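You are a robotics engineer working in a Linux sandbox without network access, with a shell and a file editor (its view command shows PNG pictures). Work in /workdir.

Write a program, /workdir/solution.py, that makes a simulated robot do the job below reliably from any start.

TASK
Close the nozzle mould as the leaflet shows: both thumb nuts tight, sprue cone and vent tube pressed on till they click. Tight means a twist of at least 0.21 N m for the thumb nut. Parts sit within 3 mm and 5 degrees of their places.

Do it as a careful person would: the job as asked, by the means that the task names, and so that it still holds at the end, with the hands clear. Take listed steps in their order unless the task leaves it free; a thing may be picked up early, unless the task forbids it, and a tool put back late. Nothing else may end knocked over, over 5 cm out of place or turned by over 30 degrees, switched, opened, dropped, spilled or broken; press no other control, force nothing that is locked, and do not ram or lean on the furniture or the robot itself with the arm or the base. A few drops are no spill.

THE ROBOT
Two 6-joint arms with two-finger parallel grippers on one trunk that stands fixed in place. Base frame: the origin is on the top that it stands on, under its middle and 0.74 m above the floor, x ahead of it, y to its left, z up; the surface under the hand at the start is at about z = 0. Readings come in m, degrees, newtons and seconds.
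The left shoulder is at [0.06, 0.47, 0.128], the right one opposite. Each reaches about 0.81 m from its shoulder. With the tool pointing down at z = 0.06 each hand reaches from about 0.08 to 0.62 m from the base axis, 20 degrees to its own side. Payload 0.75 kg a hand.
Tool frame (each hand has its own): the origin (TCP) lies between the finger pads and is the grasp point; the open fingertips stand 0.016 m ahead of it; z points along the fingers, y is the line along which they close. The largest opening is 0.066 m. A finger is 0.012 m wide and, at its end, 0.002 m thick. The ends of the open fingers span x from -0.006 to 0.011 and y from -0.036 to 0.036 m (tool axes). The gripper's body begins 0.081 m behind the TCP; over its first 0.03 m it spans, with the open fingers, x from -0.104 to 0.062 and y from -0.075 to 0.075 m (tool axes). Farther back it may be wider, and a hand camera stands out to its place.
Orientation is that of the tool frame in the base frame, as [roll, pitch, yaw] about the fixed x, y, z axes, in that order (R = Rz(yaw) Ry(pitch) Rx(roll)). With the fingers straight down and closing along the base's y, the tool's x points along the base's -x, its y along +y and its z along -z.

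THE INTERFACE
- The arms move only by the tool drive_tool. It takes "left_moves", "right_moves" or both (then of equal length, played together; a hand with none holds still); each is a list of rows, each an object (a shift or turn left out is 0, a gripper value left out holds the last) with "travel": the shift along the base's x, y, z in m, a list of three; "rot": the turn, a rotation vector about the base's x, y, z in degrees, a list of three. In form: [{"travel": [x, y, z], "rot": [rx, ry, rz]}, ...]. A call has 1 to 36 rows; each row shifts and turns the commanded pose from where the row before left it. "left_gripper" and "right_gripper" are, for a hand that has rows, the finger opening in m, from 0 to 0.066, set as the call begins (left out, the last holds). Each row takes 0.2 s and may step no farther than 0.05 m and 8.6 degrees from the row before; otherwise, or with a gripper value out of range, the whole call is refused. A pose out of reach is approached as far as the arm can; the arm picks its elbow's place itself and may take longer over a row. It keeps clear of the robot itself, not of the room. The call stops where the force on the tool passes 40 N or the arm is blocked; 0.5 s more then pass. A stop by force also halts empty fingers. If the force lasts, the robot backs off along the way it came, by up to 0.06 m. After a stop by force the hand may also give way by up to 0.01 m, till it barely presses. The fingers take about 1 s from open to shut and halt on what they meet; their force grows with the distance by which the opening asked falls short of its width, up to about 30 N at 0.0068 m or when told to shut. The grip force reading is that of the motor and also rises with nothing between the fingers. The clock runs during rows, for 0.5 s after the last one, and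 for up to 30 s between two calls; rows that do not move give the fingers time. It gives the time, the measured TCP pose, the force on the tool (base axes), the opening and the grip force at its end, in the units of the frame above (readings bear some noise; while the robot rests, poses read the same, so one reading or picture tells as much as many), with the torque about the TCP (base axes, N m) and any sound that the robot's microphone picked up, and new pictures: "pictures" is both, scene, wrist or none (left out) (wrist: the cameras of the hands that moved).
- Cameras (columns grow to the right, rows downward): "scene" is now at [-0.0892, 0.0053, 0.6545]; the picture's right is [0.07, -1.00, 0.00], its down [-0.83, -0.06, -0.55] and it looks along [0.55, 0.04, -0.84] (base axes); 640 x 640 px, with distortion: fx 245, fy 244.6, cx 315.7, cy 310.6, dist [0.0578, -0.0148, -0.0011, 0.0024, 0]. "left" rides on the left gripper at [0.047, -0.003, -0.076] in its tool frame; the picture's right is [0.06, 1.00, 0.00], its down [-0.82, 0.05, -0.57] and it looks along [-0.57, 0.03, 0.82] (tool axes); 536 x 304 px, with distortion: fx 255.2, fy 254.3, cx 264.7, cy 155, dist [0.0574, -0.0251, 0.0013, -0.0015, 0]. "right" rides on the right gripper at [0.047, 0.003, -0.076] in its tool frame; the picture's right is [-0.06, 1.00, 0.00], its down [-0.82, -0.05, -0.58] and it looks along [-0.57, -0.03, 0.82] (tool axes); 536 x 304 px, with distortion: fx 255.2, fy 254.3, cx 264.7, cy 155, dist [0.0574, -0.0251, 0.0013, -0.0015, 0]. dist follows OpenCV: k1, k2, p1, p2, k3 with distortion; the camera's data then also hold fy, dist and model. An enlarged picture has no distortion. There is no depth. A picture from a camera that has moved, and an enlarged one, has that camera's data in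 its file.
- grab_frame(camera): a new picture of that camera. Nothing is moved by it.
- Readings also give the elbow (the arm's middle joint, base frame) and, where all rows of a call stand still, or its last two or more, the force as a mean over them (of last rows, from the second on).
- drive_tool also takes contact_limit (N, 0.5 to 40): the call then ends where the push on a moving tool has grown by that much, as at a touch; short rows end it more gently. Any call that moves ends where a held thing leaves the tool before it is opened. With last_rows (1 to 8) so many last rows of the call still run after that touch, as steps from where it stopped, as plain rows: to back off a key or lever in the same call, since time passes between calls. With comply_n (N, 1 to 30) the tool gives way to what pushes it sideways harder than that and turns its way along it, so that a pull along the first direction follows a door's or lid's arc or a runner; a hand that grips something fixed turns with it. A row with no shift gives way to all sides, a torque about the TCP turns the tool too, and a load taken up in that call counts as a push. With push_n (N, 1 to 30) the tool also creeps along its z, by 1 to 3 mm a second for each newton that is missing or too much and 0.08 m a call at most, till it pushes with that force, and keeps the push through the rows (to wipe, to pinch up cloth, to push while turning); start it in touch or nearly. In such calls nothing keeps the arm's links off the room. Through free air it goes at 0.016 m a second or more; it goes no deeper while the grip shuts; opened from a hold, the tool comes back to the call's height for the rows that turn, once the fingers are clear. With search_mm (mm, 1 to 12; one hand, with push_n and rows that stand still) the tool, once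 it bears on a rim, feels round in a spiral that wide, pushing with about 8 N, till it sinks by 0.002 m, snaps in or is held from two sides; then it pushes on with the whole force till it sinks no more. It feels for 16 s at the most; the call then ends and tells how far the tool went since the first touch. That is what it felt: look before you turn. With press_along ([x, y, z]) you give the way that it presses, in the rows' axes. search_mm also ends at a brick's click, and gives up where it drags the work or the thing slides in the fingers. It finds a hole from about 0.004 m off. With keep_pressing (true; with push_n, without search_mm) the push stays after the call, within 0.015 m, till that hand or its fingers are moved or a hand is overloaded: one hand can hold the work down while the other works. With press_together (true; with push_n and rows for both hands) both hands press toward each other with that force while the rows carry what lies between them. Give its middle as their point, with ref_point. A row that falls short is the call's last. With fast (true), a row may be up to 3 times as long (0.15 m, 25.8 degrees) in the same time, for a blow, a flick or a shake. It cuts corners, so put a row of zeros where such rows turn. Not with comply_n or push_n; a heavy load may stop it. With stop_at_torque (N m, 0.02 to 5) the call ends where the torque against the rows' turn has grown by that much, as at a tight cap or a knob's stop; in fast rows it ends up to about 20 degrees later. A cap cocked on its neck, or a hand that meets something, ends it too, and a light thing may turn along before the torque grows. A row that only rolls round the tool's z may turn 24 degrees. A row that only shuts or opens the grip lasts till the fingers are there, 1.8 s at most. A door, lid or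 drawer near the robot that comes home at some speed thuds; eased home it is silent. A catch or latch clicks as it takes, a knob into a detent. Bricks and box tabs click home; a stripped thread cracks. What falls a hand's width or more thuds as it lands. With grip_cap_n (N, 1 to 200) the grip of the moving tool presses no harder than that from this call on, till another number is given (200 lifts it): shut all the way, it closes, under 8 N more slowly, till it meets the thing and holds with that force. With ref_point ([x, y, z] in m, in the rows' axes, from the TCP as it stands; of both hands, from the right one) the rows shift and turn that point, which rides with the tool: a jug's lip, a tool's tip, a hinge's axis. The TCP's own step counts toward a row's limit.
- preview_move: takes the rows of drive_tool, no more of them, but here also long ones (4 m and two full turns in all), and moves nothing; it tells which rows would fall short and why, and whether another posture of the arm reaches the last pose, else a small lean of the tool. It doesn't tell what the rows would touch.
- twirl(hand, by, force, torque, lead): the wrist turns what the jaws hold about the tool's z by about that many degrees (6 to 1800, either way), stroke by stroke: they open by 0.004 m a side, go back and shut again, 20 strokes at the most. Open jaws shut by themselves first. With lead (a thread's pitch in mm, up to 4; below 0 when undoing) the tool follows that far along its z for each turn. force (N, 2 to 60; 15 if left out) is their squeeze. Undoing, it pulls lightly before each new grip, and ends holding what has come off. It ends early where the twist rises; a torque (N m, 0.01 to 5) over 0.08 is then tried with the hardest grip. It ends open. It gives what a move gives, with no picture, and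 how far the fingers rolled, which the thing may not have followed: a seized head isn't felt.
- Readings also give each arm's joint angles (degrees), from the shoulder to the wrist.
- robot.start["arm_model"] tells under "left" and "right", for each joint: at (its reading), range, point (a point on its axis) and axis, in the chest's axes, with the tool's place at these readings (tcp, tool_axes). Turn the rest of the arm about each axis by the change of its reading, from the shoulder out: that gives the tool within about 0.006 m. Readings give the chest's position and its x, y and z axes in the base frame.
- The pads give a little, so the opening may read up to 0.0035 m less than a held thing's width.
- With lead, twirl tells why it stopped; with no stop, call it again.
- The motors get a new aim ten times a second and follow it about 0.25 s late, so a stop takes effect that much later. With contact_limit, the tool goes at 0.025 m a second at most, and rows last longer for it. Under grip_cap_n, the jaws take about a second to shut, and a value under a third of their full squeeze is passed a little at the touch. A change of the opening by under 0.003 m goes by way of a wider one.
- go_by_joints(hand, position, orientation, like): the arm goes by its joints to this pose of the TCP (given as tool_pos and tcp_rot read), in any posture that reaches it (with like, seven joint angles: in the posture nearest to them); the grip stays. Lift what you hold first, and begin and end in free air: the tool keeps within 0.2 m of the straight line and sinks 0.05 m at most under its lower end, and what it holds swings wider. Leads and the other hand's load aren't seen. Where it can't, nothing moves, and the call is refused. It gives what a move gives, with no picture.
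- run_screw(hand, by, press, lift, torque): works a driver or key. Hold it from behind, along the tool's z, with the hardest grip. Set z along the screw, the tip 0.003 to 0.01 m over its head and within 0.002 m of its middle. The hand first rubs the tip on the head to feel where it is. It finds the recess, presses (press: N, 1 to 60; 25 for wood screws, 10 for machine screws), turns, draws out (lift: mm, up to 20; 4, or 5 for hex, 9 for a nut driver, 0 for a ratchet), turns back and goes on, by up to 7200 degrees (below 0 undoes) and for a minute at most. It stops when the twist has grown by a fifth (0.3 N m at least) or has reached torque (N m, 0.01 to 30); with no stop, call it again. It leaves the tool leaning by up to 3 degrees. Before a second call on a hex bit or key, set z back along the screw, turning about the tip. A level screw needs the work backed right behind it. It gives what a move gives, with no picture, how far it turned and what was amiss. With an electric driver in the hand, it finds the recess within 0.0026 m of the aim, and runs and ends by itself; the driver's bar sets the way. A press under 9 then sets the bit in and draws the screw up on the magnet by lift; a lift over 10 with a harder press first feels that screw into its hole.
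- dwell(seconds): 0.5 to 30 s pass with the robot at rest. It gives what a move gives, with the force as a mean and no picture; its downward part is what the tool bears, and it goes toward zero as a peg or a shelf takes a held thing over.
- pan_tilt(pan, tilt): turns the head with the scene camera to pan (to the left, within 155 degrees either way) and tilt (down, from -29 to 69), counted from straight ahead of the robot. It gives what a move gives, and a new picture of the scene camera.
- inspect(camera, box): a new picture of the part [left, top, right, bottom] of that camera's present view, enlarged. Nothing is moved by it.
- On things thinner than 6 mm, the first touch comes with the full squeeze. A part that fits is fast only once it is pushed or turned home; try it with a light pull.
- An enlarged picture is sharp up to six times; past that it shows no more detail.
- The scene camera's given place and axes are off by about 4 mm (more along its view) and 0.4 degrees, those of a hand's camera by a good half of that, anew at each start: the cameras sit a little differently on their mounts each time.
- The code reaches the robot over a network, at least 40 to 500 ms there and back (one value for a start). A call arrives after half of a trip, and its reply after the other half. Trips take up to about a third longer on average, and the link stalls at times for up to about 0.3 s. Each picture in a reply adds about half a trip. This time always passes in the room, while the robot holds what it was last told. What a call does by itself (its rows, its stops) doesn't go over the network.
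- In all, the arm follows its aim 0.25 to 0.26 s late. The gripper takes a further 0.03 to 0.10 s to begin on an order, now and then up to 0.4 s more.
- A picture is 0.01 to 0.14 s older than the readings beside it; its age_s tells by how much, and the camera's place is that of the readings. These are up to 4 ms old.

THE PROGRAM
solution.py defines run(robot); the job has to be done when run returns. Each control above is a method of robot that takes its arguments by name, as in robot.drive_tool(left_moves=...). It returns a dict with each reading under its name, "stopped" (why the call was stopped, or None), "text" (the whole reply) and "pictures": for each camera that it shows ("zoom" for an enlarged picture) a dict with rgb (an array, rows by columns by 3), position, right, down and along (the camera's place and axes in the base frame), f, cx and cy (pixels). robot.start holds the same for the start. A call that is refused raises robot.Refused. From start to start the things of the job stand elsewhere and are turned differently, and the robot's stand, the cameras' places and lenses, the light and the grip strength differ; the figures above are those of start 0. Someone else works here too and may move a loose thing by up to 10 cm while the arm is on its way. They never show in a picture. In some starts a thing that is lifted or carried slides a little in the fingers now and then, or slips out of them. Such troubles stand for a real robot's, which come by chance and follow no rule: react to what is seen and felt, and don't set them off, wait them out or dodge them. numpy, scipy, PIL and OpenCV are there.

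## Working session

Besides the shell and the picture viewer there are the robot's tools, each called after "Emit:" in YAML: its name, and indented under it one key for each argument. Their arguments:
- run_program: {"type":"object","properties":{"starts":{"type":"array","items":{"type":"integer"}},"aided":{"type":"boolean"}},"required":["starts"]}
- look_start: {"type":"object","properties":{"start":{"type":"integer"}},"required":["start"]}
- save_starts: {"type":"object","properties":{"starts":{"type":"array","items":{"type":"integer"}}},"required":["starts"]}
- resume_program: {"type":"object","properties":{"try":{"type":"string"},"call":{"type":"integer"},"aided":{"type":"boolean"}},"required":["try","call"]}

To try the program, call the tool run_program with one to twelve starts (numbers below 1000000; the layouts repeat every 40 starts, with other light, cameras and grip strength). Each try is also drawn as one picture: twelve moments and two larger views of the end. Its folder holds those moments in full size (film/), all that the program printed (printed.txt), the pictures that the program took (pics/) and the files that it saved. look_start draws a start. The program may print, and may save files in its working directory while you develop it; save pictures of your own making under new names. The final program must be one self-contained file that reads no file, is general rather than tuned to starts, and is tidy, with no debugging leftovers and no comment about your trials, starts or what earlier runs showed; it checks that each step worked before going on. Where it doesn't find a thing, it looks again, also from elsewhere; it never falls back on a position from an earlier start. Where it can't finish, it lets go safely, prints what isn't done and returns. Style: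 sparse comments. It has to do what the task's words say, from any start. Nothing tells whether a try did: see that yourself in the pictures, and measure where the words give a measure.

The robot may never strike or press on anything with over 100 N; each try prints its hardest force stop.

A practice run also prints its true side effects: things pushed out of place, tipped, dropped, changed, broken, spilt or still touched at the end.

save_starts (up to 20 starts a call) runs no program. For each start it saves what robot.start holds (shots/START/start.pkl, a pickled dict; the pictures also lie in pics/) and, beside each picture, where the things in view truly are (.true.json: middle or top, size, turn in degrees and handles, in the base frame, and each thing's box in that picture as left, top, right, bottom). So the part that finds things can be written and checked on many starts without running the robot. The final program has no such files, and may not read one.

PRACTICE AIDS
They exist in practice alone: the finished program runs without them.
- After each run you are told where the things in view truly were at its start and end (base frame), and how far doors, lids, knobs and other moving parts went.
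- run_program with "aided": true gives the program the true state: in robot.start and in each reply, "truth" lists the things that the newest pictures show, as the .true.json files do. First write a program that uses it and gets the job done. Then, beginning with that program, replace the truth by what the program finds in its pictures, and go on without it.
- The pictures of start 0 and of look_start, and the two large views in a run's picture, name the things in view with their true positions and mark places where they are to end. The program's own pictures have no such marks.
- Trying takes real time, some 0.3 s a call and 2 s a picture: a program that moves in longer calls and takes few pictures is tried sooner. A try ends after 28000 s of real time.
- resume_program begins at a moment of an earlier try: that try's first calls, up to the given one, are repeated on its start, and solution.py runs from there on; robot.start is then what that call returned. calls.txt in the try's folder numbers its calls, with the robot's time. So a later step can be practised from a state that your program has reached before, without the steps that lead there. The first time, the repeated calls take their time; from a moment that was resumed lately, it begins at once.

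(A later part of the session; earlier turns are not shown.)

Emit:
run_program:
  starts: [80,84,86,92,93,94,95,96,97,98,99,100]
  aided: true

```text
start 80: the program ran to its end; ended at 1472 s after 512 calls; force stops 0; side effects: none; picture: runs/028_start80/film.png
truly, at the start (base frame, m): oval core middle [0.192, -0.002, 0.025], turned -107.0 degrees; mould half middle [0.077, 0.191, 0.028], turned 13.0 degrees; flange clip middle [0.404, -0.179, 0.022], turned 16.0 degrees; mould half middle [0.465, 0.093, 0.028], turned -176.0 degrees; flange clip middle [0.439, -0.011, 0.022], turned -169.0 degrees; mould lid middle [0.332, 0.339, 0.01], turned 96.0 degrees; thumb nut middle [0.224, 0.171, 0.008], turned -70.0 degrees; thumb nut middle [0.374, -0.289, 0.008], turned 147.0 degrees; sprue cone middle [0.277, -0.304, 0.019], turned -99.0 degrees; vent tube middle [0.156, -0.208, 0.02], turned -135.0 degrees; mould base plate middle [0.33, 0.05, 0.048], turned -90.0 degrees; leaflet middle [0.647, 0.087, 0.133], turned -91.0 degrees
truly, at the end (base frame, m): mould half middle [0.303, 0.051, 0.042], turned 90.0 degrees; flange clip middle [0.329, -0.009, 0.036], turned -90.0 degrees; mould half middle [0.357, 0.05, 0.042], turned -90.0 degrees; flange clip middle [0.329, 0.111, 0.036], turned 90.0 degrees; mould lid middle [0.33, 0.05, 0.08], turned -90.0 degrees; thumb nut middle [0.33, 0.128, 0.088], turned -79.0 degrees; thumb nut middle [0.33, -0.029, 0.088], turned 96.0 degrees; sprue cone middle [0.33, 0.07, 0.099], turned -24.0 degrees; vent tube middle [0.33, 0.024, 0.1], turned 110.0 degrees; casting resin can middle [0.69, 0.6, 0.061], turned -70.0 degrees

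start 84: the program ran to its end; ended at 1864 s after 723 calls; force stops 0; side effects: none; picture: runs/028_start84/film.png
truly, at the start (base frame, m): oval core middle [0.196, 0.18, 0.025], turned -16.0 degrees; mould half middle [0.256, 0.399, 0.028], turned 25.0 degrees; flange clip middle [0.333, -0.038, 0.022], turned 118.0 degrees; mould half middle [0.13, 0.067, 0.028], turned 145.0 degrees; flange clip middle [0.18, -0.023, 0.022], turned 97.0 degrees; mould lid middle [0.413, 0.408, 0.01], turned 117.0 degrees; thumb nut middle [0.317, -0.149, 0.008], turned 40.0 degrees; thumb nut middle [0.376, -0.159, 0.008], turned 66.0 degrees; sprue cone middle [0.496, 0.192, 0.019], turned -7.0 degrees; vent tube middle [0.252, -0.197, 0.02], turned -180.0 degrees; mould base plate middle [0.33, 0.15, 0.048], turned -90.0 degrees; leaflet middle [0.66, 0.189, 0.133], turned -92.0 degrees
truly, at the end (base frame, m): mould half middle [0.303, 0.15, 0.042], turned 90.0 degrees; flange clip middle [0.33, 0.089, 0.036], turned -90.0 degrees; mould half middle [0.357, 0.149, 0.042], turned -90.0 degrees; flange clip middle [0.33, 0.21, 0.036], turned 90.0 degrees; mould lid middle [0.33, 0.149, 0.08], turned -90.0 degrees; thumb nut middle [0.33, 0.228, 0.088], turned 5.0 degrees; thumb nut middle [0.33, 0.071, 0.088], turned 93.0 degrees; sprue cone middle [0.33, 0.169, 0.099], turned 52.0 degrees; vent tube middle [0.33, 0.123, 0.1], turned -62.0 degrees; spoke cross middle [0.39, -0.895, 0.006], turned -45.0 degrees

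start 86: the program ran to its end; ended at 1355 s after 527 calls; force stops 0; side effects: none; picture: runs/028_start86/film.png
truly, at the start (base frame, m): oval core middle [0.308, -0.121, 0.025], turned 10.0 degrees; mould half middle [0.131, 0.241, 0.028], turned 17.0 degrees; flange clip middle [0.436, 0.143, 0.022], turned -14.0 degrees; mould half middle [0.419, 0.033, 0.028], turned 142.0 degrees; flange clip middle [0.259, -0.19, 0.022], turned 42.0 degrees; mould lid middle [0.339, 0.355, 0.01], turned -135.0 degrees; thumb nut middle [0.4, -0.075, 0.008], turned 95.0 degrees; thumb nut middle [0.288, -0.039, 0.008], turned -91.0 degrees; sprue cone middle [0.159, -0.034, 0.019], turned -131.0 degrees; vent tube middle [0.365, -0.308, 0.02], turned -50.0 degrees; mould base plate middle [0.28, 0.1, 0.048], turned -90.0 degrees; leaflet middle [0.602, 0.128, 0.133], turned -91.0 degrees
truly, at the end (base frame, m): mould half middle [0.253, 0.1, 0.042], turned 90.0 degrees; flange clip middle [0.281, 0.16, 0.036], turned 90.0 degrees; mould half middle [0.307, 0.1, 0.042], turned -90.0 degrees; flange clip middle [0.281, 0.039, 0.036], turned -90.0 degrees; mould lid middle [0.28, 0.099, 0.08], turned -90.0 degrees; thumb nut middle [0.28, 0.021, 0.088], turned 166.0 degrees; thumb nut middle [0.28, 0.178, 0.088], turned -6.0 degrees; sprue cone middle [0.28, 0.119, 0.099], turned -45.0 degrees; vent tube middle [0.281, 0.073, 0.1], turned -124.0 degrees; casting resin can middle [0.64, 0.65, 0.061], turned -70.0 degrees; spoke cross middle [0.34, -0.945, 0.006], turned -45.0 degrees

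start 92: the program ran to its end; ended at 1540 s after 550 calls; force stops 0; side effects: none; picture: runs/028_start92/film.png
truly, at the start (base frame, m): oval core middle [0.341, -0.177, 0.025], turned 138.0 degrees; mould half middle [0.124, 0.29, 0.028], turned 71.0 degrees; flange clip middle [0.335, -0.106, 0.022], turned -66.0 degrees; mould half middle [0.33, 0.421, 0.028], turned -33.0 degrees; flange clip middle [0.18, -0.125, 0.022], turned 18.0 degrees; mould lid middle [0.495, 0.339, 0.01], turned -102.0 degrees; thumb nut middle [0.348, -0.305, 0.008], turned -156.0 degrees; thumb nut middle [0.465, 0.039, 0.008], turned 152.0 degrees; sprue cone middle [0.487, -0.064, 0.019], turned 51.0 degrees; vent tube middle [0.186, 0.008, 0.02], turned 77.0 degrees; mould base plate middle [0.33, 0.15, 0.048], turned -90.0 degrees; leaflet middle [0.659, 0.127, 0.133], turned -89.0 degrees
truly, at the end (base frame, m): mould half middle [0.357, 0.149, 0.042], turned -90.0 degrees; flange clip middle [0.33, 0.211, 0.036], turned 90.0 degrees; mould half middle [0.303, 0.15, 0.042], turned 90.0 degrees; flange clip middle [0.33, 0.089, 0.036], turned -90.0 degrees; mould lid middle [0.329, 0.15, 0.08], turned -90.0 degrees; thumb nut middle [0.33, 0.071, 0.088], turned -154.0 degrees; thumb nut middle [0.33, 0.228, 0.088], turned 180.0 degrees; sprue cone middle [0.329, 0.17, 0.099], turned 150.0 degrees; vent tube middle [0.329, 0.124, 0.1], turned 8.0 degrees; spoke cross middle [0.39, -0.895, 0.006], turned -45.0 degrees; casting resin can middle [0.69, 0.7, 0.061], turned -70.0 degrees

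start 93: the program ran to its end; ended at 1635 s after 516 calls; force stops 0; side effects: none; picture: runs/028_start93/film.png
truly, at the start (base frame, m): oval core middle [0.223, 0.085, 0.025], turned -30.0 degrees; mould half middle [0.16, 0.208, 0.028], turned 32.0 degrees; flange clip middle [0.286, -0.194, 0.022], turned 26.0 degrees; mould half middle [0.337, 0.303, 0.028], turned 103.0 degrees; flange clip middle [0.255, -0.059, 0.022], turned -1.0 degrees; mould lid middle [0.5, 0.323, 0.01], turned -107.0 degrees; thumb nut middle [0.454, 0.102, 0.008], turned 85.0 degrees; thumb nut middle [0.326, -0.081, 0.008], turned -127.0 degrees; sprue cone middle [0.434, -0.021, 0.019], turned 34.0 degrees; vent tube middle [0.38, -0.331, 0.02], turned 74.0 degrees; mould base plate middle [0.33, 0.1, 0.048], turned -90.0 degrees; leaflet middle [0.601, -0.006, 0.133], turned -92.0 degrees
truly, at the end (base frame, m): mould half middle [0.357, 0.099, 0.042], turned -90.0 degrees; flange clip middle [0.329, 0.039, 0.036], turned -90.0 degrees; mould half middle [0.303, 0.1, 0.042], turned 90.0 degrees; flange clip middle [0.33, 0.16, 0.036], turned 90.0 degrees; mould lid middle [0.33, 0.1, 0.08], turned -90.0 degrees; thumb nut middle [0.33, 0.178, 0.088], turned -152.0 degrees; thumb nut middle [0.33, 0.021, 0.088], turned -13.0 degrees; sprue cone middle [0.33, 0.12, 0.099], turned 103.0 degrees; vent tube middle [0.33, 0.074, 0.1], turned -170.0 degrees; spoke cross middle [0.39, -0.945, 0.006], turned -45.0 degrees; casting resin can middle [0.69, 0.65, 0.061], turned -70.0 degrees

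start 94: the program ran to its end; ended at 1591 s after 539 calls; force stops 0; side effects: none; picture: runs/028_start94/film.png
truly, at the start (base frame, m): oval core middle [0.217, 0.009, 0.025], turned 151.0 degrees; mould half middle [0.303, 0.379, 0.028], turned 72.0 degrees; flange clip middle [0.371, -0.084, 0.022], turned 168.0 degrees; mould half middle [0.104, 0.176, 0.028], turned 89.0 degrees; flange clip middle [0.399, 0.007, 0.022], turned 84.0 degrees; mould lid middle [0.414, 0.417, 0.01], turned 99.0 degrees; thumb nut middle [0.278, -0.061, 0.008], turned 73.0 degrees; thumb nut middle [0.537, -0.202, 0.008], turned 133.0 degrees; sprue cone middle [0.316, -0.121, 0.019], turned -179.0 degrees; vent tube middle [0.229, 0.063, 0.02], turned -23.0 degrees; mould base plate middle [0.33, 0.15, 0.048], turned -90.0 degrees; leaflet middle [0.638, 0.174, 0.133], turned -96.0 degrees
truly, at the end (base frame, m): mould half middle [0.303, 0.15, 0.042], turned 90.0 degrees; flange clip middle [0.329, 0.089, 0.036], turned -90.0 degrees; mould half middle [0.357, 0.149, 0.042], turned -90.0 degrees; flange clip middle [0.331, 0.211, 0.036], turned 90.0 degrees; mould lid middle [0.33, 0.149, 0.08], turned -90.0 degrees; thumb nut middle [0.33, 0.228, 0.088], turned 18.0 degrees; thumb nut middle [0.33, 0.071, 0.088], turned 168.0 degrees; sprue cone middle [0.33, 0.169, 0.099], turned -106.0 degrees; vent tube middle [0.331, 0.123, 0.1], turned 57.0 degrees; spoke cross middle [0.39, -0.895, 0.006], turned -45.0 degrees

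start 95: the program ran to its end; ended at 1278 s after 511 calls; force stops 0; side effects: none; picture: runs/028_start95/film.png
truly, at the start (base frame, m): oval core middle [0.053, -0.102, 0.025], turned -18.0 degrees; mould half middle [0.293, 0.266, 0.028], turned -144.0 degrees; flange clip middle [0.411, -0.295, 0.022], turned 72.0 degrees; mould half middle [0.161, 0.145, 0.028], turned -9.0 degrees; flange clip middle [0.456, -0.006, 0.022], turned 50.0 degrees; mould lid middle [0.509, 0.37, 0.01], turned -67.0 degrees; thumb nut middle [0.167, -0.102, 0.008], turned 16.0 degrees; thumb nut middle [0.275, -0.215, 0.008], turned -14.0 degrees; sprue cone middle [0.168, -0.005, 0.019], turned -163.0 degrees; vent tube middle [0.191, -0.153, 0.02], turned -16.0 degrees; mould base plate middle [0.33, 0.05, 0.048], turned -90.0 degrees; leaflet middle [0.655, 0.031, 0.133], turned -89.0 degrees
truly, at the end (base frame, m): mould half middle [0.304, 0.05, 0.042], turned 90.0 degrees; flange clip middle [0.331, -0.009, 0.036], turned -89.0 degrees; mould half middle [0.358, 0.05, 0.042], turned -90.0 degrees; flange clip middle [0.331, 0.11, 0.036], turned 90.0 degrees; mould lid middle [0.33, 0.05, 0.08], turned -90.0 degrees; thumb nut middle [0.33, 0.128, 0.088], turned 61.0 degrees; thumb nut middle [0.33, -0.029, 0.088], turned -85.0 degrees; sprue cone middle [0.33, 0.07, 0.099], turned -80.0 degrees; vent tube middle [0.33, 0.024, 0.1], turned 179.0 degrees; casting resin can middle [0.69, 0.6, 0.061], turned -70.0 degrees

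start 96: the program ran to its end; ended at 1586 s after 566 calls; force stops 0; side effects: none; picture: runs/028_start96/film.png
truly, at the start (base frame, m): oval core middle [0.36, -0.173, 0.025], turned -94.0 degrees; mould half middle [0.411, 0.365, 0.028], turned -10.0 degrees; flange clip middle [0.528, -0.104, 0.022], turned -18.0 degrees; mould half middle [0.172, 0.177, 0.028], turned 118.0 degrees; flange clip middle [0.37, -0.319, 0.022], turned -82.0 degrees; mould lid middle [0.323, 0.49, 0.01], turned -24.0 degrees; thumb nut middle [0.39, -0.094, 0.008], turned 65.0 degrees; thumb nut middle [0.313, 0.0, 0.008], turned -147.0 degrees; sprue cone middle [0.46, 0.077, 0.019], turned 87.0 degrees; vent tube middle [0.174, 0.082, 0.02], turned 71.0 degrees; mould base plate middle [0.33, 0.15, 0.048], turned -90.0 degrees; leaflet middle [0.645, 0.165, 0.133], turned -84.0 degrees
truly, at the end (base frame, m): mould half middle [0.303, 0.15, 0.042], turned 89.0 degrees; flange clip middle [0.332, 0.209, 0.036], turned 90.0 degrees; mould half middle [0.358, 0.149, 0.042], turned -90.0 degrees; flange clip middle [0.33, 0.089, 0.036], turned -91.0 degrees; mould lid middle [0.33, 0.149, 0.08], turned -90.0 degrees; thumb nut middle [0.33, 0.071, 0.088], turned 18.0 degrees; thumb nut middle [0.33, 0.228, 0.088], turned 160.0 degrees; sprue cone middle [0.33, 0.169, 0.099], turned 135.0 degrees; vent tube middle [0.33, 0.123, 0.1], turned -168.0 degrees; spoke cross middle [0.39, -0.895, 0.006], turned -45.0 degrees; casting resin can middle [0.69, 0.7, 0.061], turned -70.0 degrees

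start 97: the program ran to its end; ended at 1568 s after 601 calls; force stops 0; side effects: none; picture: runs/028_start97/film.png
truly, at the start (base frame, m): oval core middle [0.334, -0.077, 0.025], turned -161.0 degrees; mould half middle [0.195, 0.253, 0.028], turned -84.0 degrees; flange clip middle [0.512, 0.12, 0.022], turned 167.0 degrees; mould half middle [0.294, 0.46, 0.028], turned -87.0 degrees; flange clip middle [0.308, -0.215, 0.022], turned 144.0 degrees; mould lid middle [0.481, 0.347, 0.01], turned 77.0 degrees; thumb nut middle [0.425, -0.158, 0.008], turned 94.0 degrees; thumb nut middle [0.496, -0.048, 0.008], turned -175.0 degrees; sprue cone middle [0.219, -0.054, 0.019], turned 4.0 degrees; vent tube middle [0.473, 0.043, 0.02], turned -144.0 degrees; mould base plate middle [0.33, 0.15, 0.048], turned -90.0 degrees; leaflet middle [0.649, 0.15, 0.133], turned -90.0 degrees
truly, at the end (base frame, m): mould half middle [0.357, 0.149, 0.042], turned -90.0 degrees; flange clip middle [0.331, 0.209, 0.036], turned 90.0 degrees; mould half middle [0.303, 0.15, 0.042], turned 90.0 degrees; flange clip middle [0.33, 0.089, 0.036], turned -90.0 degrees; mould lid middle [0.33, 0.149, 0.08], turned -90.0 degrees; thumb nut middle [0.33, 0.071, 0.088], turned 130.0 degrees; thumb nut middle [0.33, 0.228, 0.088], turned -134.0 degrees; sprue cone middle [0.33, 0.169, 0.099], turned 71.0 degrees; vent tube middle [0.33, 0.123, 0.1], turned -66.0 degrees; spoke cross middle [0.39, -0.895, 0.006], turned -45.0 degrees; casting resin can middle [0.69, 0.7, 0.061], turned -70.0 degrees

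start 98: the program ran to its end; ended at 1467 s after 548 calls; force stops 0; side effects: none; picture: runs/028_start98/film.png
truly, at the start (base frame, m): oval core middle [0.316, -0.343, 0.025], turned 152.0 degrees; mould half middle [0.181, 0.257, 0.028], turned -5.0 degrees; flange clip middle [0.494, 0.121, 0.022], turned -36.0 degrees; mould half middle [0.351, 0.295, 0.028], turned -113.0 degrees; flange clip middle [0.582, -0.254, 0.022], turned 134.0 degrees; mould lid middle [0.469, 0.333, 0.01], turned -94.0 degrees; thumb nut middle [0.397, -0.164, 0.008], turned 129.0 degrees; thumb nut middle [0.431, -0.104, 0.008], turned 64.0 degrees; sprue cone middle [0.251, -0.273, 0.019], turned -15.0 degrees; vent tube middle [0.188, -0.088, 0.02], turned -68.0 degrees; mould base plate middle [0.33, 0.1, 0.048], turned -90.0 degrees; leaflet middle [0.666, 0.144, 0.133], turned -90.0 degrees
truly, at the end (base frame, m): mould half middle [0.357, 0.1, 0.042], turned -90.0 degrees; flange clip middle [0.331, 0.16, 0.036], turned 89.0 degrees; mould half middle [0.303, 0.101, 0.042], turned 90.0 degrees; flange clip middle [0.329, 0.04, 0.036], turned -90.0 degrees; mould lid middle [0.33, 0.099, 0.08], turned -90.0 degrees; thumb nut middle [0.33, 0.022, 0.088], turned 163.0 degrees; thumb nut middle [0.33, 0.179, 0.088], turned 102.0 degrees; sprue cone middle [0.33, 0.119, 0.099], turned 47.0 degrees; vent tube middle [0.33, 0.073, 0.1], turned 53.0 degrees; spoke cross middle [0.39, -0.945, 0.006], turned -45.0 degrees; casting resin can middle [0.69, 0.65, 0.061], turned -70.0 degrees

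start 99: the program ran to its end; ended at 1662 s after 512 calls; force stops 0; side effects: none; picture: runs/028_start99/film.png
truly, at the start (base frame, m): oval core middle [0.126, 0.055, 0.025], turned 12.0 degrees; mould half middle [0.176, 0.184, 0.028], turned 81.0 degrees; flange clip middle [0.195, -0.209, 0.022], turned 146.0 degrees; mould half middle [0.213, 0.357, 0.028], turned 10.0 degrees; flange clip middle [0.131, -0.154, 0.022], turned -43.0 degrees; mould lid middle [0.449, 0.281, 0.01], turned -103.0 degrees; thumb nut middle [0.482, 0.012, 0.008], turned -15.0 degrees; thumb nut middle [0.156, -0.067, 0.008], turned -47.0 degrees; sprue cone middle [0.317, -0.132, 0.019], turned 7.0 degrees; vent tube middle [0.323, -0.273, 0.02], turned 126.0 degrees; mould base plate middle [0.33, 0.05, 0.048], turned -90.0 degrees; leaflet middle [0.66, 0.071, 0.133], turned -92.0 degrees
truly, at the end (base frame, m): mould half middle [0.358, 0.05, 0.042], turned -90.0 degrees; flange clip middle [0.331, -0.009, 0.036], turned -90.0 degrees; mould half middle [0.303, 0.05, 0.042], turned 90.0 degrees; flange clip middle [0.33, 0.111, 0.036], turned 90.0 degrees; mould lid middle [0.33, 0.049, 0.08], turned -90.0 degrees; thumb nut middle [0.33, 0.128, 0.088], turned -2.0 degrees; thumb nut middle [0.33, -0.029, 0.088], turned -157.0 degrees; sprue cone middle [0.33, 0.069, 0.099], turned 55.0 degrees; vent tube middle [0.33, 0.023, 0.1], turned -102.0 degrees; casting resin can middle [0.69, 0.6, 0.061], turned -70.0 degrees

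start 100: the program ran to its end; ended at 1666 s after 568 calls; force stops 0; side effects: none; picture: runs/028_start100/film.png
truly, at the start (base frame, m): oval core middle [0.151, -0.031, 0.025], turned -52.0 degrees; mould half middle [0.199, 0.223, 0.028], turned 98.0 degrees; flange clip middle [0.127, -0.125, 0.022], turned -38.0 degrees; mould half middle [0.269, 0.394, 0.028], turned 61.0 degrees; flange clip middle [0.436, 0.04, 0.022], turned 103.0 degrees; mould lid middle [0.478, 0.405, 0.01], turned -85.0 degrees; thumb nut middle [0.328, -0.061, 0.008], turned -20.0 degrees; thumb nut middle [0.32, -0.193, 0.008], turned -112.0 degrees; sprue cone middle [0.113, -0.202, 0.019], turned 40.0 degrees; vent tube middle [0.411, -0.036, 0.02], turned -142.0 degrees; mould base plate middle [0.33, 0.15, 0.048], turned -90.0 degrees; leaflet middle [0.647, 0.136, 0.133], turned -86.0 degrees
truly, at the end (base frame, m): mould half middle [0.357, 0.149, 0.042], turned -90.0 degrees; flange clip middle [0.33, 0.089, 0.036], turned -90.0 degrees; mould half middle [0.303, 0.15, 0.042], turned 90.0 degrees; flange clip middle [0.331, 0.21, 0.036], turned 90.0 degrees; mould lid middle [0.329, 0.15, 0.08], turned -90.0 degrees; thumb nut middle [0.33, 0.228, 0.088], turned -41.0 degrees; thumb nut middle [0.33, 0.071, 0.088], turned -109.0 degrees; sprue cone middle [0.329, 0.17, 0.099], turned 180.0 degrees; vent tube middle [0.329, 0.124, 0.1], turned -35.0 degrees; spoke cross middle [0.39, -0.895, 0.006], turned -45.0 degrees
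```

```bash
cd /workdir && cp -r src old/src_028 && cat src/j_job.py && cat final.py
```

```text
# ---------------------------------------------------------------- the job

TIGHT = 0.34  # N m beyond the wrist's own friction


class Seat:
    """A part's place on a base part, and the points over it, in mm, where it has to find a narrow way."""

    def __init__(self, name, base, place, yaws, gates, clear=None):
        self.name, self.kind, self.base, self.yaws = name, name.split()[-1], base, yaws
        self.place, self.gates = np.array(place) * MM, np.array(gates) * MM
        self.clear = np.array(clear or gates[0]) * MM
        self.yaw, self.part = yaws[0], None
        self.snaps, self.clicked = self.kind in ("cone", "tube"), False

    def turned(self, yaw):
        return self.base.T @ upright(*self.place, yaw * DEG)

    @property
    def T(self):
        return self.turned(self.yaw)

    def miss(self, T):
        return gap(inv(self.T) @ T, np.eye(4))

    def holds(self, part):
        miss = min((self.miss(T) for T in part.T @ part.twins), key=lambda m: norm(m[3:]))
        height = THREAD + 0.002 if self.kind == "nut" else 0.0025
        return (norm(miss[:2]) < 0.0026 and abs(miss[2]) < height and norm(miss[3:5 if part.round else 6]) < 4 * DEG
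                and self.clicked == self.snaps)


class Job(Handler):
    def __init__(self, robot):
        super().__init__(robot)
        plate, lid = self.plate, self.lid
        stud = STUD_TOP - DECK
        self.seats = [
            Seat("core", plate, (0, 0, DECK), (0, 180), [(0, 0, 15)]),
            Seat("far half", plate, (0, 0, DECK), (0,), [(0, -0.5, 8)], (0, 2, 50)),
            Seat("near half", plate, (0, 0, DECK), (180,), [(0, 0, 8)], (0, 4, 56)),
            Seat("right clip", plate, (60.2, 0, DECK), (0,), [(1.1, 0, 54)], (-1.5, 0, stud)),
            Seat("left clip", plate, (-60.2, 0, DECK), (180,), [(1.1, 0, 54)], (-1.5, 0, stud)),
            Seat("lid", plate, (0, 0, DECK + 56), (0,), [(0, 0, stud - 56), (0, 0, 10)]),
            Seat("right nut", plate, (STUD, 0, DECK + 66), (90, 45, 135, 0), [(0, 0, stud - 66)]),
            Seat("left nut", plate, (-STUD, 0, DECK + 66), (90, 45, 135, 0), [(0, 0, stud - 66)]),
            Seat("sprue cone", lid, (SPRUE, 0, 10), (90, -90, 45, 0), [(0, 0, 10)]),
            Seat("vent tube", lid, (VENT, 0, 10), (135, -135, 180, 90), [(0, 0, 10)])]
        self.clamped = False
        self.setbacks = Trouble, robot.Refused, np.linalg.LinAlgError, cv2.error

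    def do(self):
        for arm in self.arms:
            arm.sync()
        self.retry("finding the mould", lambda _: self.get_bearings(), 3)
        for seat in self.seats[:8]:
            self.fill(seat)
        self.clamp(*self.seats[6:8])
        for seat in self.seats[8:]:
            self.fill(seat)

    def retry(self, name, step, tries):
        for attempt in range(tries):
            try:
                if attempt:
                    self.free_hands()
                if attempt and self.mould():
                    self.follow_mould()
                return step(attempt)
            except self.setbacks as trouble:
                print(f"{name}: {trouble}")
                note('TROUBLE', name, trouble)
                if STRICT: raise
        raise Trouble(f"{name} failed")

    def get_bearings(self):
        for part in self.things:
            part.T = None
        self.survey()
        if self.plate.T is None:
            raise Trouble("the base plate is not seen")
        if self.plate.T[1, 0] > 0:
            self.plate.T = turned(self.plate, 180).T
        self.tune(self.left)

    def fill(self, seat):
        loose = [p for p in self.things if p.kind == seat.kind and not p.seat]
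        part = min(loose, key=lambda p: np.inf if p.T is None else p.T[1, 3])

        def step(attempt):
            note('=====', seat.name, self.left.reply['t'])
            if attempt or part.T is None:
                hints = [part.T, seat.T] if part.seat else []
                part.T = part.seat = None
                if not self.find(part, hints=hints):
                    raise Trouble(f"the {part.kind} is not found")
                self.review(part)
            if not seat.holds(part):
                self.fit(self.fetch(part, self.takers(seat)), seat)
            part.seat = seat
            if seat.kind == "nut":
                self.run_down(seat, part)
            else:
                T = min(part.T @ part.twins, key=lambda T: norm(seat.miss(T)[3:]))
                part.T = upright(*T[:2, 3], seat.T[2, 3], yaw_of(T))
            seat.part = part

        self.retry(seat.name, step, 8)
        print(f"{seat.name}: {'clicked on' if seat.snaps else 'in place'}")

    def takers(self, seat):
        """The arms that work well at a seat, each with its grasps."""
        ease = {arm: [(max(self.ease(arm, seat.turned(yaw) @ grasp.T) for yaw in seat.yaws), grasp)
                      for grasp in FITTING[seat.kind]] for arm in self.arms}
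        for least in (0.8, 0.55, 0):
            takers = [(arm, [grasp for e, grasp in ease[arm] if e > least]) for arm in self.arms]
            takers = [(arm, grasps) for arm, grasps in takers if grasps]
            if takers:
                return takers
        raise Trouble(f"the place of the {seat.name} is out of reach")

    def bring(self, arm, seat, offset, step=0.012, stir=0.0, free=True, hold=None):
        """Moves the load to a point over its seat, and tells where the cameras then show it."""
        path = arm.line(seat.T @ pose(offset) @ inv(arm.hold if hold is None else hold), step=step)
        path[:-1] = [shifted(T, rot(Z * 0.45 * k) @ X * stir * np.sin(1.2 * k)) for k, T in enumerate(path[:-1])]
        arm.drive(path, free, picture=True)
        seat.clicked |= seat.snaps and "snap" in arm.heard
        self.look_at_mould(arm)
        if seat.kind == "lid":
            self.look_from_head(arm)
        miss = seat.miss(arm.T @ arm.hold)
        note('gauge', miss / U, 'aim', seat.miss(arm.aim @ arm.hold)[:3] / MM, 'F', arm.reply.get(arm.side + '_mean force'), sound(arm.reply))
        return miss

    def work_in(self, arm, seat, gate, rise):
        """Feels the load through a narrow place."""
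        depth = {"clip": 0.014, "nut": 0.007}.get(seat.kind, 0.008)
        start = np.r_[(seat.clear if seat.kind == "half" else gate)[:2], gate[2] + rise]
        for attempt in range(7):
            self.bring(arm, seat, start)
            miss = self.bring(arm, seat, gate + Z * 0.004, 0.005)
            if norm(miss[:2] - gate[:2]) > 1.6 * MM and attempt % 3 == 0:
                continue
            miss = self.bring(arm, seat, gate - Z * depth, 0.0007, min(1 + 0.4 * attempt, 2.5) * MM, False)
            if miss[2] + abs(miss[4]) * STUD * MM * (seat.kind == "lid") < gate[2] - depth + 0.0045:
                return miss
        raise Trouble(f"the {seat.name} does not go on")

    def push_home(self, arm, seat, miss):
        hold, height = arm.hold, THREAD * (seat.kind == "nut")
        for extra in (0.002, 0.006, 0.011, 0.016, 0.021, None):
            heel = min(miss[3], 0) * 0.03 * (seat.kind == "half")
            if seat.clicked if seat.snaps else miss[2] + heel < height + 2 * MM:
                return miss
            if extra:
                stir = (extra > 0.005) * MM
                step = 0.001 if stir or seat.snaps else 0.004
                miss = self.bring(arm, seat, Z * (height - extra), step, stir, False, hold)
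        raise Trouble(f"the {seat.name} does not go home")

    def release(self, arm, seat, part):
        """Lets go of a part on the mould and measures it."""
        self.let_go(arm, 0.11)
        arm.grip(OPEN, picture=True)
        T = self.examine(arm, part, spread([0.15, 0.15, 2], [1, 1, 8]) if part.kind == "nut" else spread(2, 2))
        if T is None:
            raise Lost(f"the {seat.name} is not seen in its place")
        part.T = T
        note('SEATED', seat.name, seat.miss(T) / U)
        if not seat.holds(part):
            raise Trouble(f"the {seat.name} does not sit right")

    def fit(self, arm, seat):
        part, arm.heard = arm.load, ""
        seat.yaw = max(seat.yaws, key=lambda yaw: round(min(self.ease(arm, seat.turned(yaw) @ inv(arm.hold)), 0.5), 1))
        self.carry(arm, seat.T @ pose(seat.clear + Z * max(0.018, 0.115 - seat.T[2, 3] - seat.clear[2])))
        if seat.clear[2] > seat.gates[0][2]:
            self.bring(arm, seat, seat.clear + Z * 0.008)
        for gate, rise in zip(seat.gates, (0.013, 0.008)):
            miss = self.work_in(arm, seat, gate, rise)
        miss = self.push_home(arm, seat, miss)
        for push in (0.001, 0.002, 0.0035):
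            if seat.kind == "clip" and miss[0] > MM:
                miss = self.bring(arm, seat, -X * push, free=False)
        if seat.kind == "nut":
            self.start_nut(arm, seat, part)
        else:
            T = arm.T @ arm.hold
            part.T, part.seat, arm.load = upright(*T[:2, 3], seat.T[2, 3], yaw_of(T)), seat, None
        self.release(arm, seat, part)

    def start_nut(self, arm, seat, nut):
        """Catches the thread by turning about the stud, wherever the nut sits in the fingers."""
        angle = min(80 * DEG, ROLL - 2 * DEG - arm.q[5])
        start = inv(seat.T) @ arm.aim
        arm.drive([seat.T @ upright(0, 0, 0, -a) @ start for a in np.linspace(0, angle, 11)], free=False)
        nut.T = upright(*seat.T[:2, 3], seat.T[2, 3] + THREAD - LEAD * angle, yaw_of(arm.T @ arm.hold))
        nut.seat, arm.load = seat, None
        arm.grip(0.046, picture=True)
        self.centre(arm, nut)
        self.wind(arm, nut)

    def wind(self, arm, nut):
        """Screws a nut to just above the lid; farther down it would tip the lid."""
        while (angle := (nut.seat.miss(nut.T)[2] - 0.4 * MM) / LEAD) > 10 * DEG:
            if arm.q[5] + min(angle, np.pi) > ROLL:
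                self.turn_back(arm, nut)
            self.turn_nut(arm, nut, min(angle, ROLL - arm.q[5]), LEAD)

    def run_down(self, seat, nut):
        for _ in range(4):
            if seat.miss(nut.T)[2] < 1.4 * MM:
                return
            arm = self.straddle(nut)
            self.wind(arm, nut)
            self.release(arm, seat, nut)
        raise Trouble(f"the {seat.name} does not run down")

    def turn_nut(self, arm, nut, angle, lead=0.0):
        width = FITTING["nut"][0].width
        if not arm.roll(angle, 0 if arm.width > width + 0.003 else None, lead=lead) or abs(arm.width - width) > 0.004:
            raise Trouble(f"the fingers lost the {nut.seat.name}")
        nut.T = nut.T @ upright(0, 0, -LEAD * angle, -angle)
        note('turn', angle / DEG, arm.twist, arm.width / MM, arm.reply[arm.side + '_ft_force'], sound(arm.reply))

    def round_nut(self, arm, nut, roll):
        """The tool's pose on a nut's axis with its flats between the fingers, nearest to this roll of the wrist."""
        poses = nut.T @ nut.twins @ pose(Z * (PINCH[2] + 0.005), pointing_down(0))
        options = [(abs(q[5] - roll), k) for k, T in enumerate(poses) if (q := arm.joints(T)) is not None]
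        if not options:
            raise NoWay(f"the {nut.seat.name} is out of reach")
        return poses[min(options)[1]]

    def centre(self, arm, nut):
        for slack in (1, 1, 1.2, 1.5, 2, 2.5):
            self.look_at_mould(arm, nut)
            goal = self.round_nut(arm, nut, arm.q[5])
            miss = gap(goal, arm.T) / slack
            note('centre', miss * slack / U)
            if norm(miss[:2]) < 1.3 * MM and abs(miss[2]) < 2 * MM and norm(miss[3:5]) < 1.5 * DEG:
                return
            arm.move(goal, 0.006, picture=True)
        raise Trouble(f"the fingers do not come round the {nut.seat.name}")

    def turn_back(self, arm, nut, spare=0):
        arm.roll(-((arm.q[5] + ROLL - spare) // nut.period) * nut.period, 0.04, picture=True)
        self.centre(arm, nut)

    def straddle(self, nut):
        arm = self.takers(nut.seat)[0][0]
        nut.T = upright(*nut.seat.T[:2, 3], nut.T[2, 3], yaw_of(nut.T))
        self.tune(arm)
        arm.grip(0.042)
        self.travel(arm, arm.raised(backed(self.round_nut(arm, nut, -110 * DEG), 0.03)), picture=True)
        self.centre(arm, nut)
        return arm

    def tighten(self, nut, torque, back):
        arm = self.straddle(nut)
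        arm.roll(4 * DEG)
        idle, twist, angle = np.clip(arm.twist, 0.02, 0.15), 0.0, 0.0
        while twist < torque:
            if angle > 4 * np.pi:
                raise Trouble(f"the {nut.seat.name} does not get tight")
            if arm.q[5] > ROLL - 8 * DEG:
                self.turn_back(arm, nut, back)
            step = (8 if angle and twist < 0.08 else 3) * DEG
            self.turn_nut(arm, nut, step)
            twist, angle = arm.twist - idle, angle + step
        note('TIGHT', nut.seat.name, idle, twist, angle / DEG)
        if back:
            self.turn_nut(arm, nut, -back)
        else:
            print(f"{nut.seat.name}: tight at {twist:.2f} N m")
        self.release(arm, nut.seat, nut)

    def clamp(self, first, second):
        """Levels the lid between the nuts, then tightens both."""
        for seat, torque, back in ((second, 0.12, 45 * DEG), (first, TIGHT, 0), (second, TIGHT, 0)):
            self.retry(f"tightening the {seat.name}", lambda _: self.tighten(seat.part, torque, back), 4)
        self.clamped = True


def run(robot):
    job = Job(robot)
    try:
        job.do()
    except Trouble as trouble:
        undone = [seat.name for seat in job.seats if not seat.part] + ["tightening"] * (not job.clamped)
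        print(f"Stopped: {trouble}. Not done: {', '.join(undone)}.")
    try:
        job.free_hands()
        for arm in job.arms:
            job.park(arm)
    except job.setbacks as trouble:
        print(f"The hands stay where they are: {trouble}.")
"""Builds the tidy solution.py from src/ and checks it."""
import ast, glob, re, collections
lines = ''.join(open(f).read() for f in sorted(glob.glob('/workdir/src/*.py'))).split('\n')
debug = re.compile(r'\b(note|shot)\(|STRICT')
text = '\n'.join(l for l in lines if not debug.search(l))
open('/workdir/solution.py', 'w').write(text)
tree = ast.parse(text)
print(len(text.split('\n')), 'lines; long:', [(i + 1, len(l)) for i, l in enumerate(text.split('\n')) if len(l) > 120])
words = collections.Counter(re.findall(r'[A-Za-z_]\w*', text))
for n in ast.walk(tree):
    if isinstance(n, (ast.FunctionDef, ast.ClassDef)) and words[n.name] < 2: print('unused def', n.name)
    if isinstance(n, ast.FunctionDef):
        names = [m for m in ast.walk(n) if isinstance(m, ast.Name)]
        loads = {m.id for m in names if isinstance(m.ctx, ast.Load)}
        stores = {m.id for m in names if isinstance(m.ctx, ast.Store)} | {a.arg for a in n.args.args}
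        if u := stores - loads - {'_', 'self'}: print('unused in', n.name, u)
attrs = [m for m in ast.walk(tree) if isinstance(m, ast.Attribute)]
print('attributes never read', {m.attr for m in attrs if isinstance(m.ctx, ast.Store)} - {m.attr for m in attrs if isinstance(m.ctx, ast.Load)})
names = [m for m in ast.walk(tree) if isinstance(m, ast.Name)]
import builtins
known = {m.id for m in names if isinstance(m.ctx, ast.Store)} | set(dir(builtins)) | {n.name for n in ast.walk(tree) if isinstance(n, (ast.FunctionDef, ast.ClassDef, ast.ExceptHandler))} | {n.arg for n in ast.walk(tree) if isinstance(n, ast.arg)} | {(a.asname or a.name) for a in ast.walk(tree) if isinstance(a, ast.alias)}
print('undefined', {m.id for m in names} - known, 'globals unused', {m.id for m in names if isinstance(m.ctx, ast.Store)} - {m.id for m in names if isinstance(m.ctx, ast.Load)})
```

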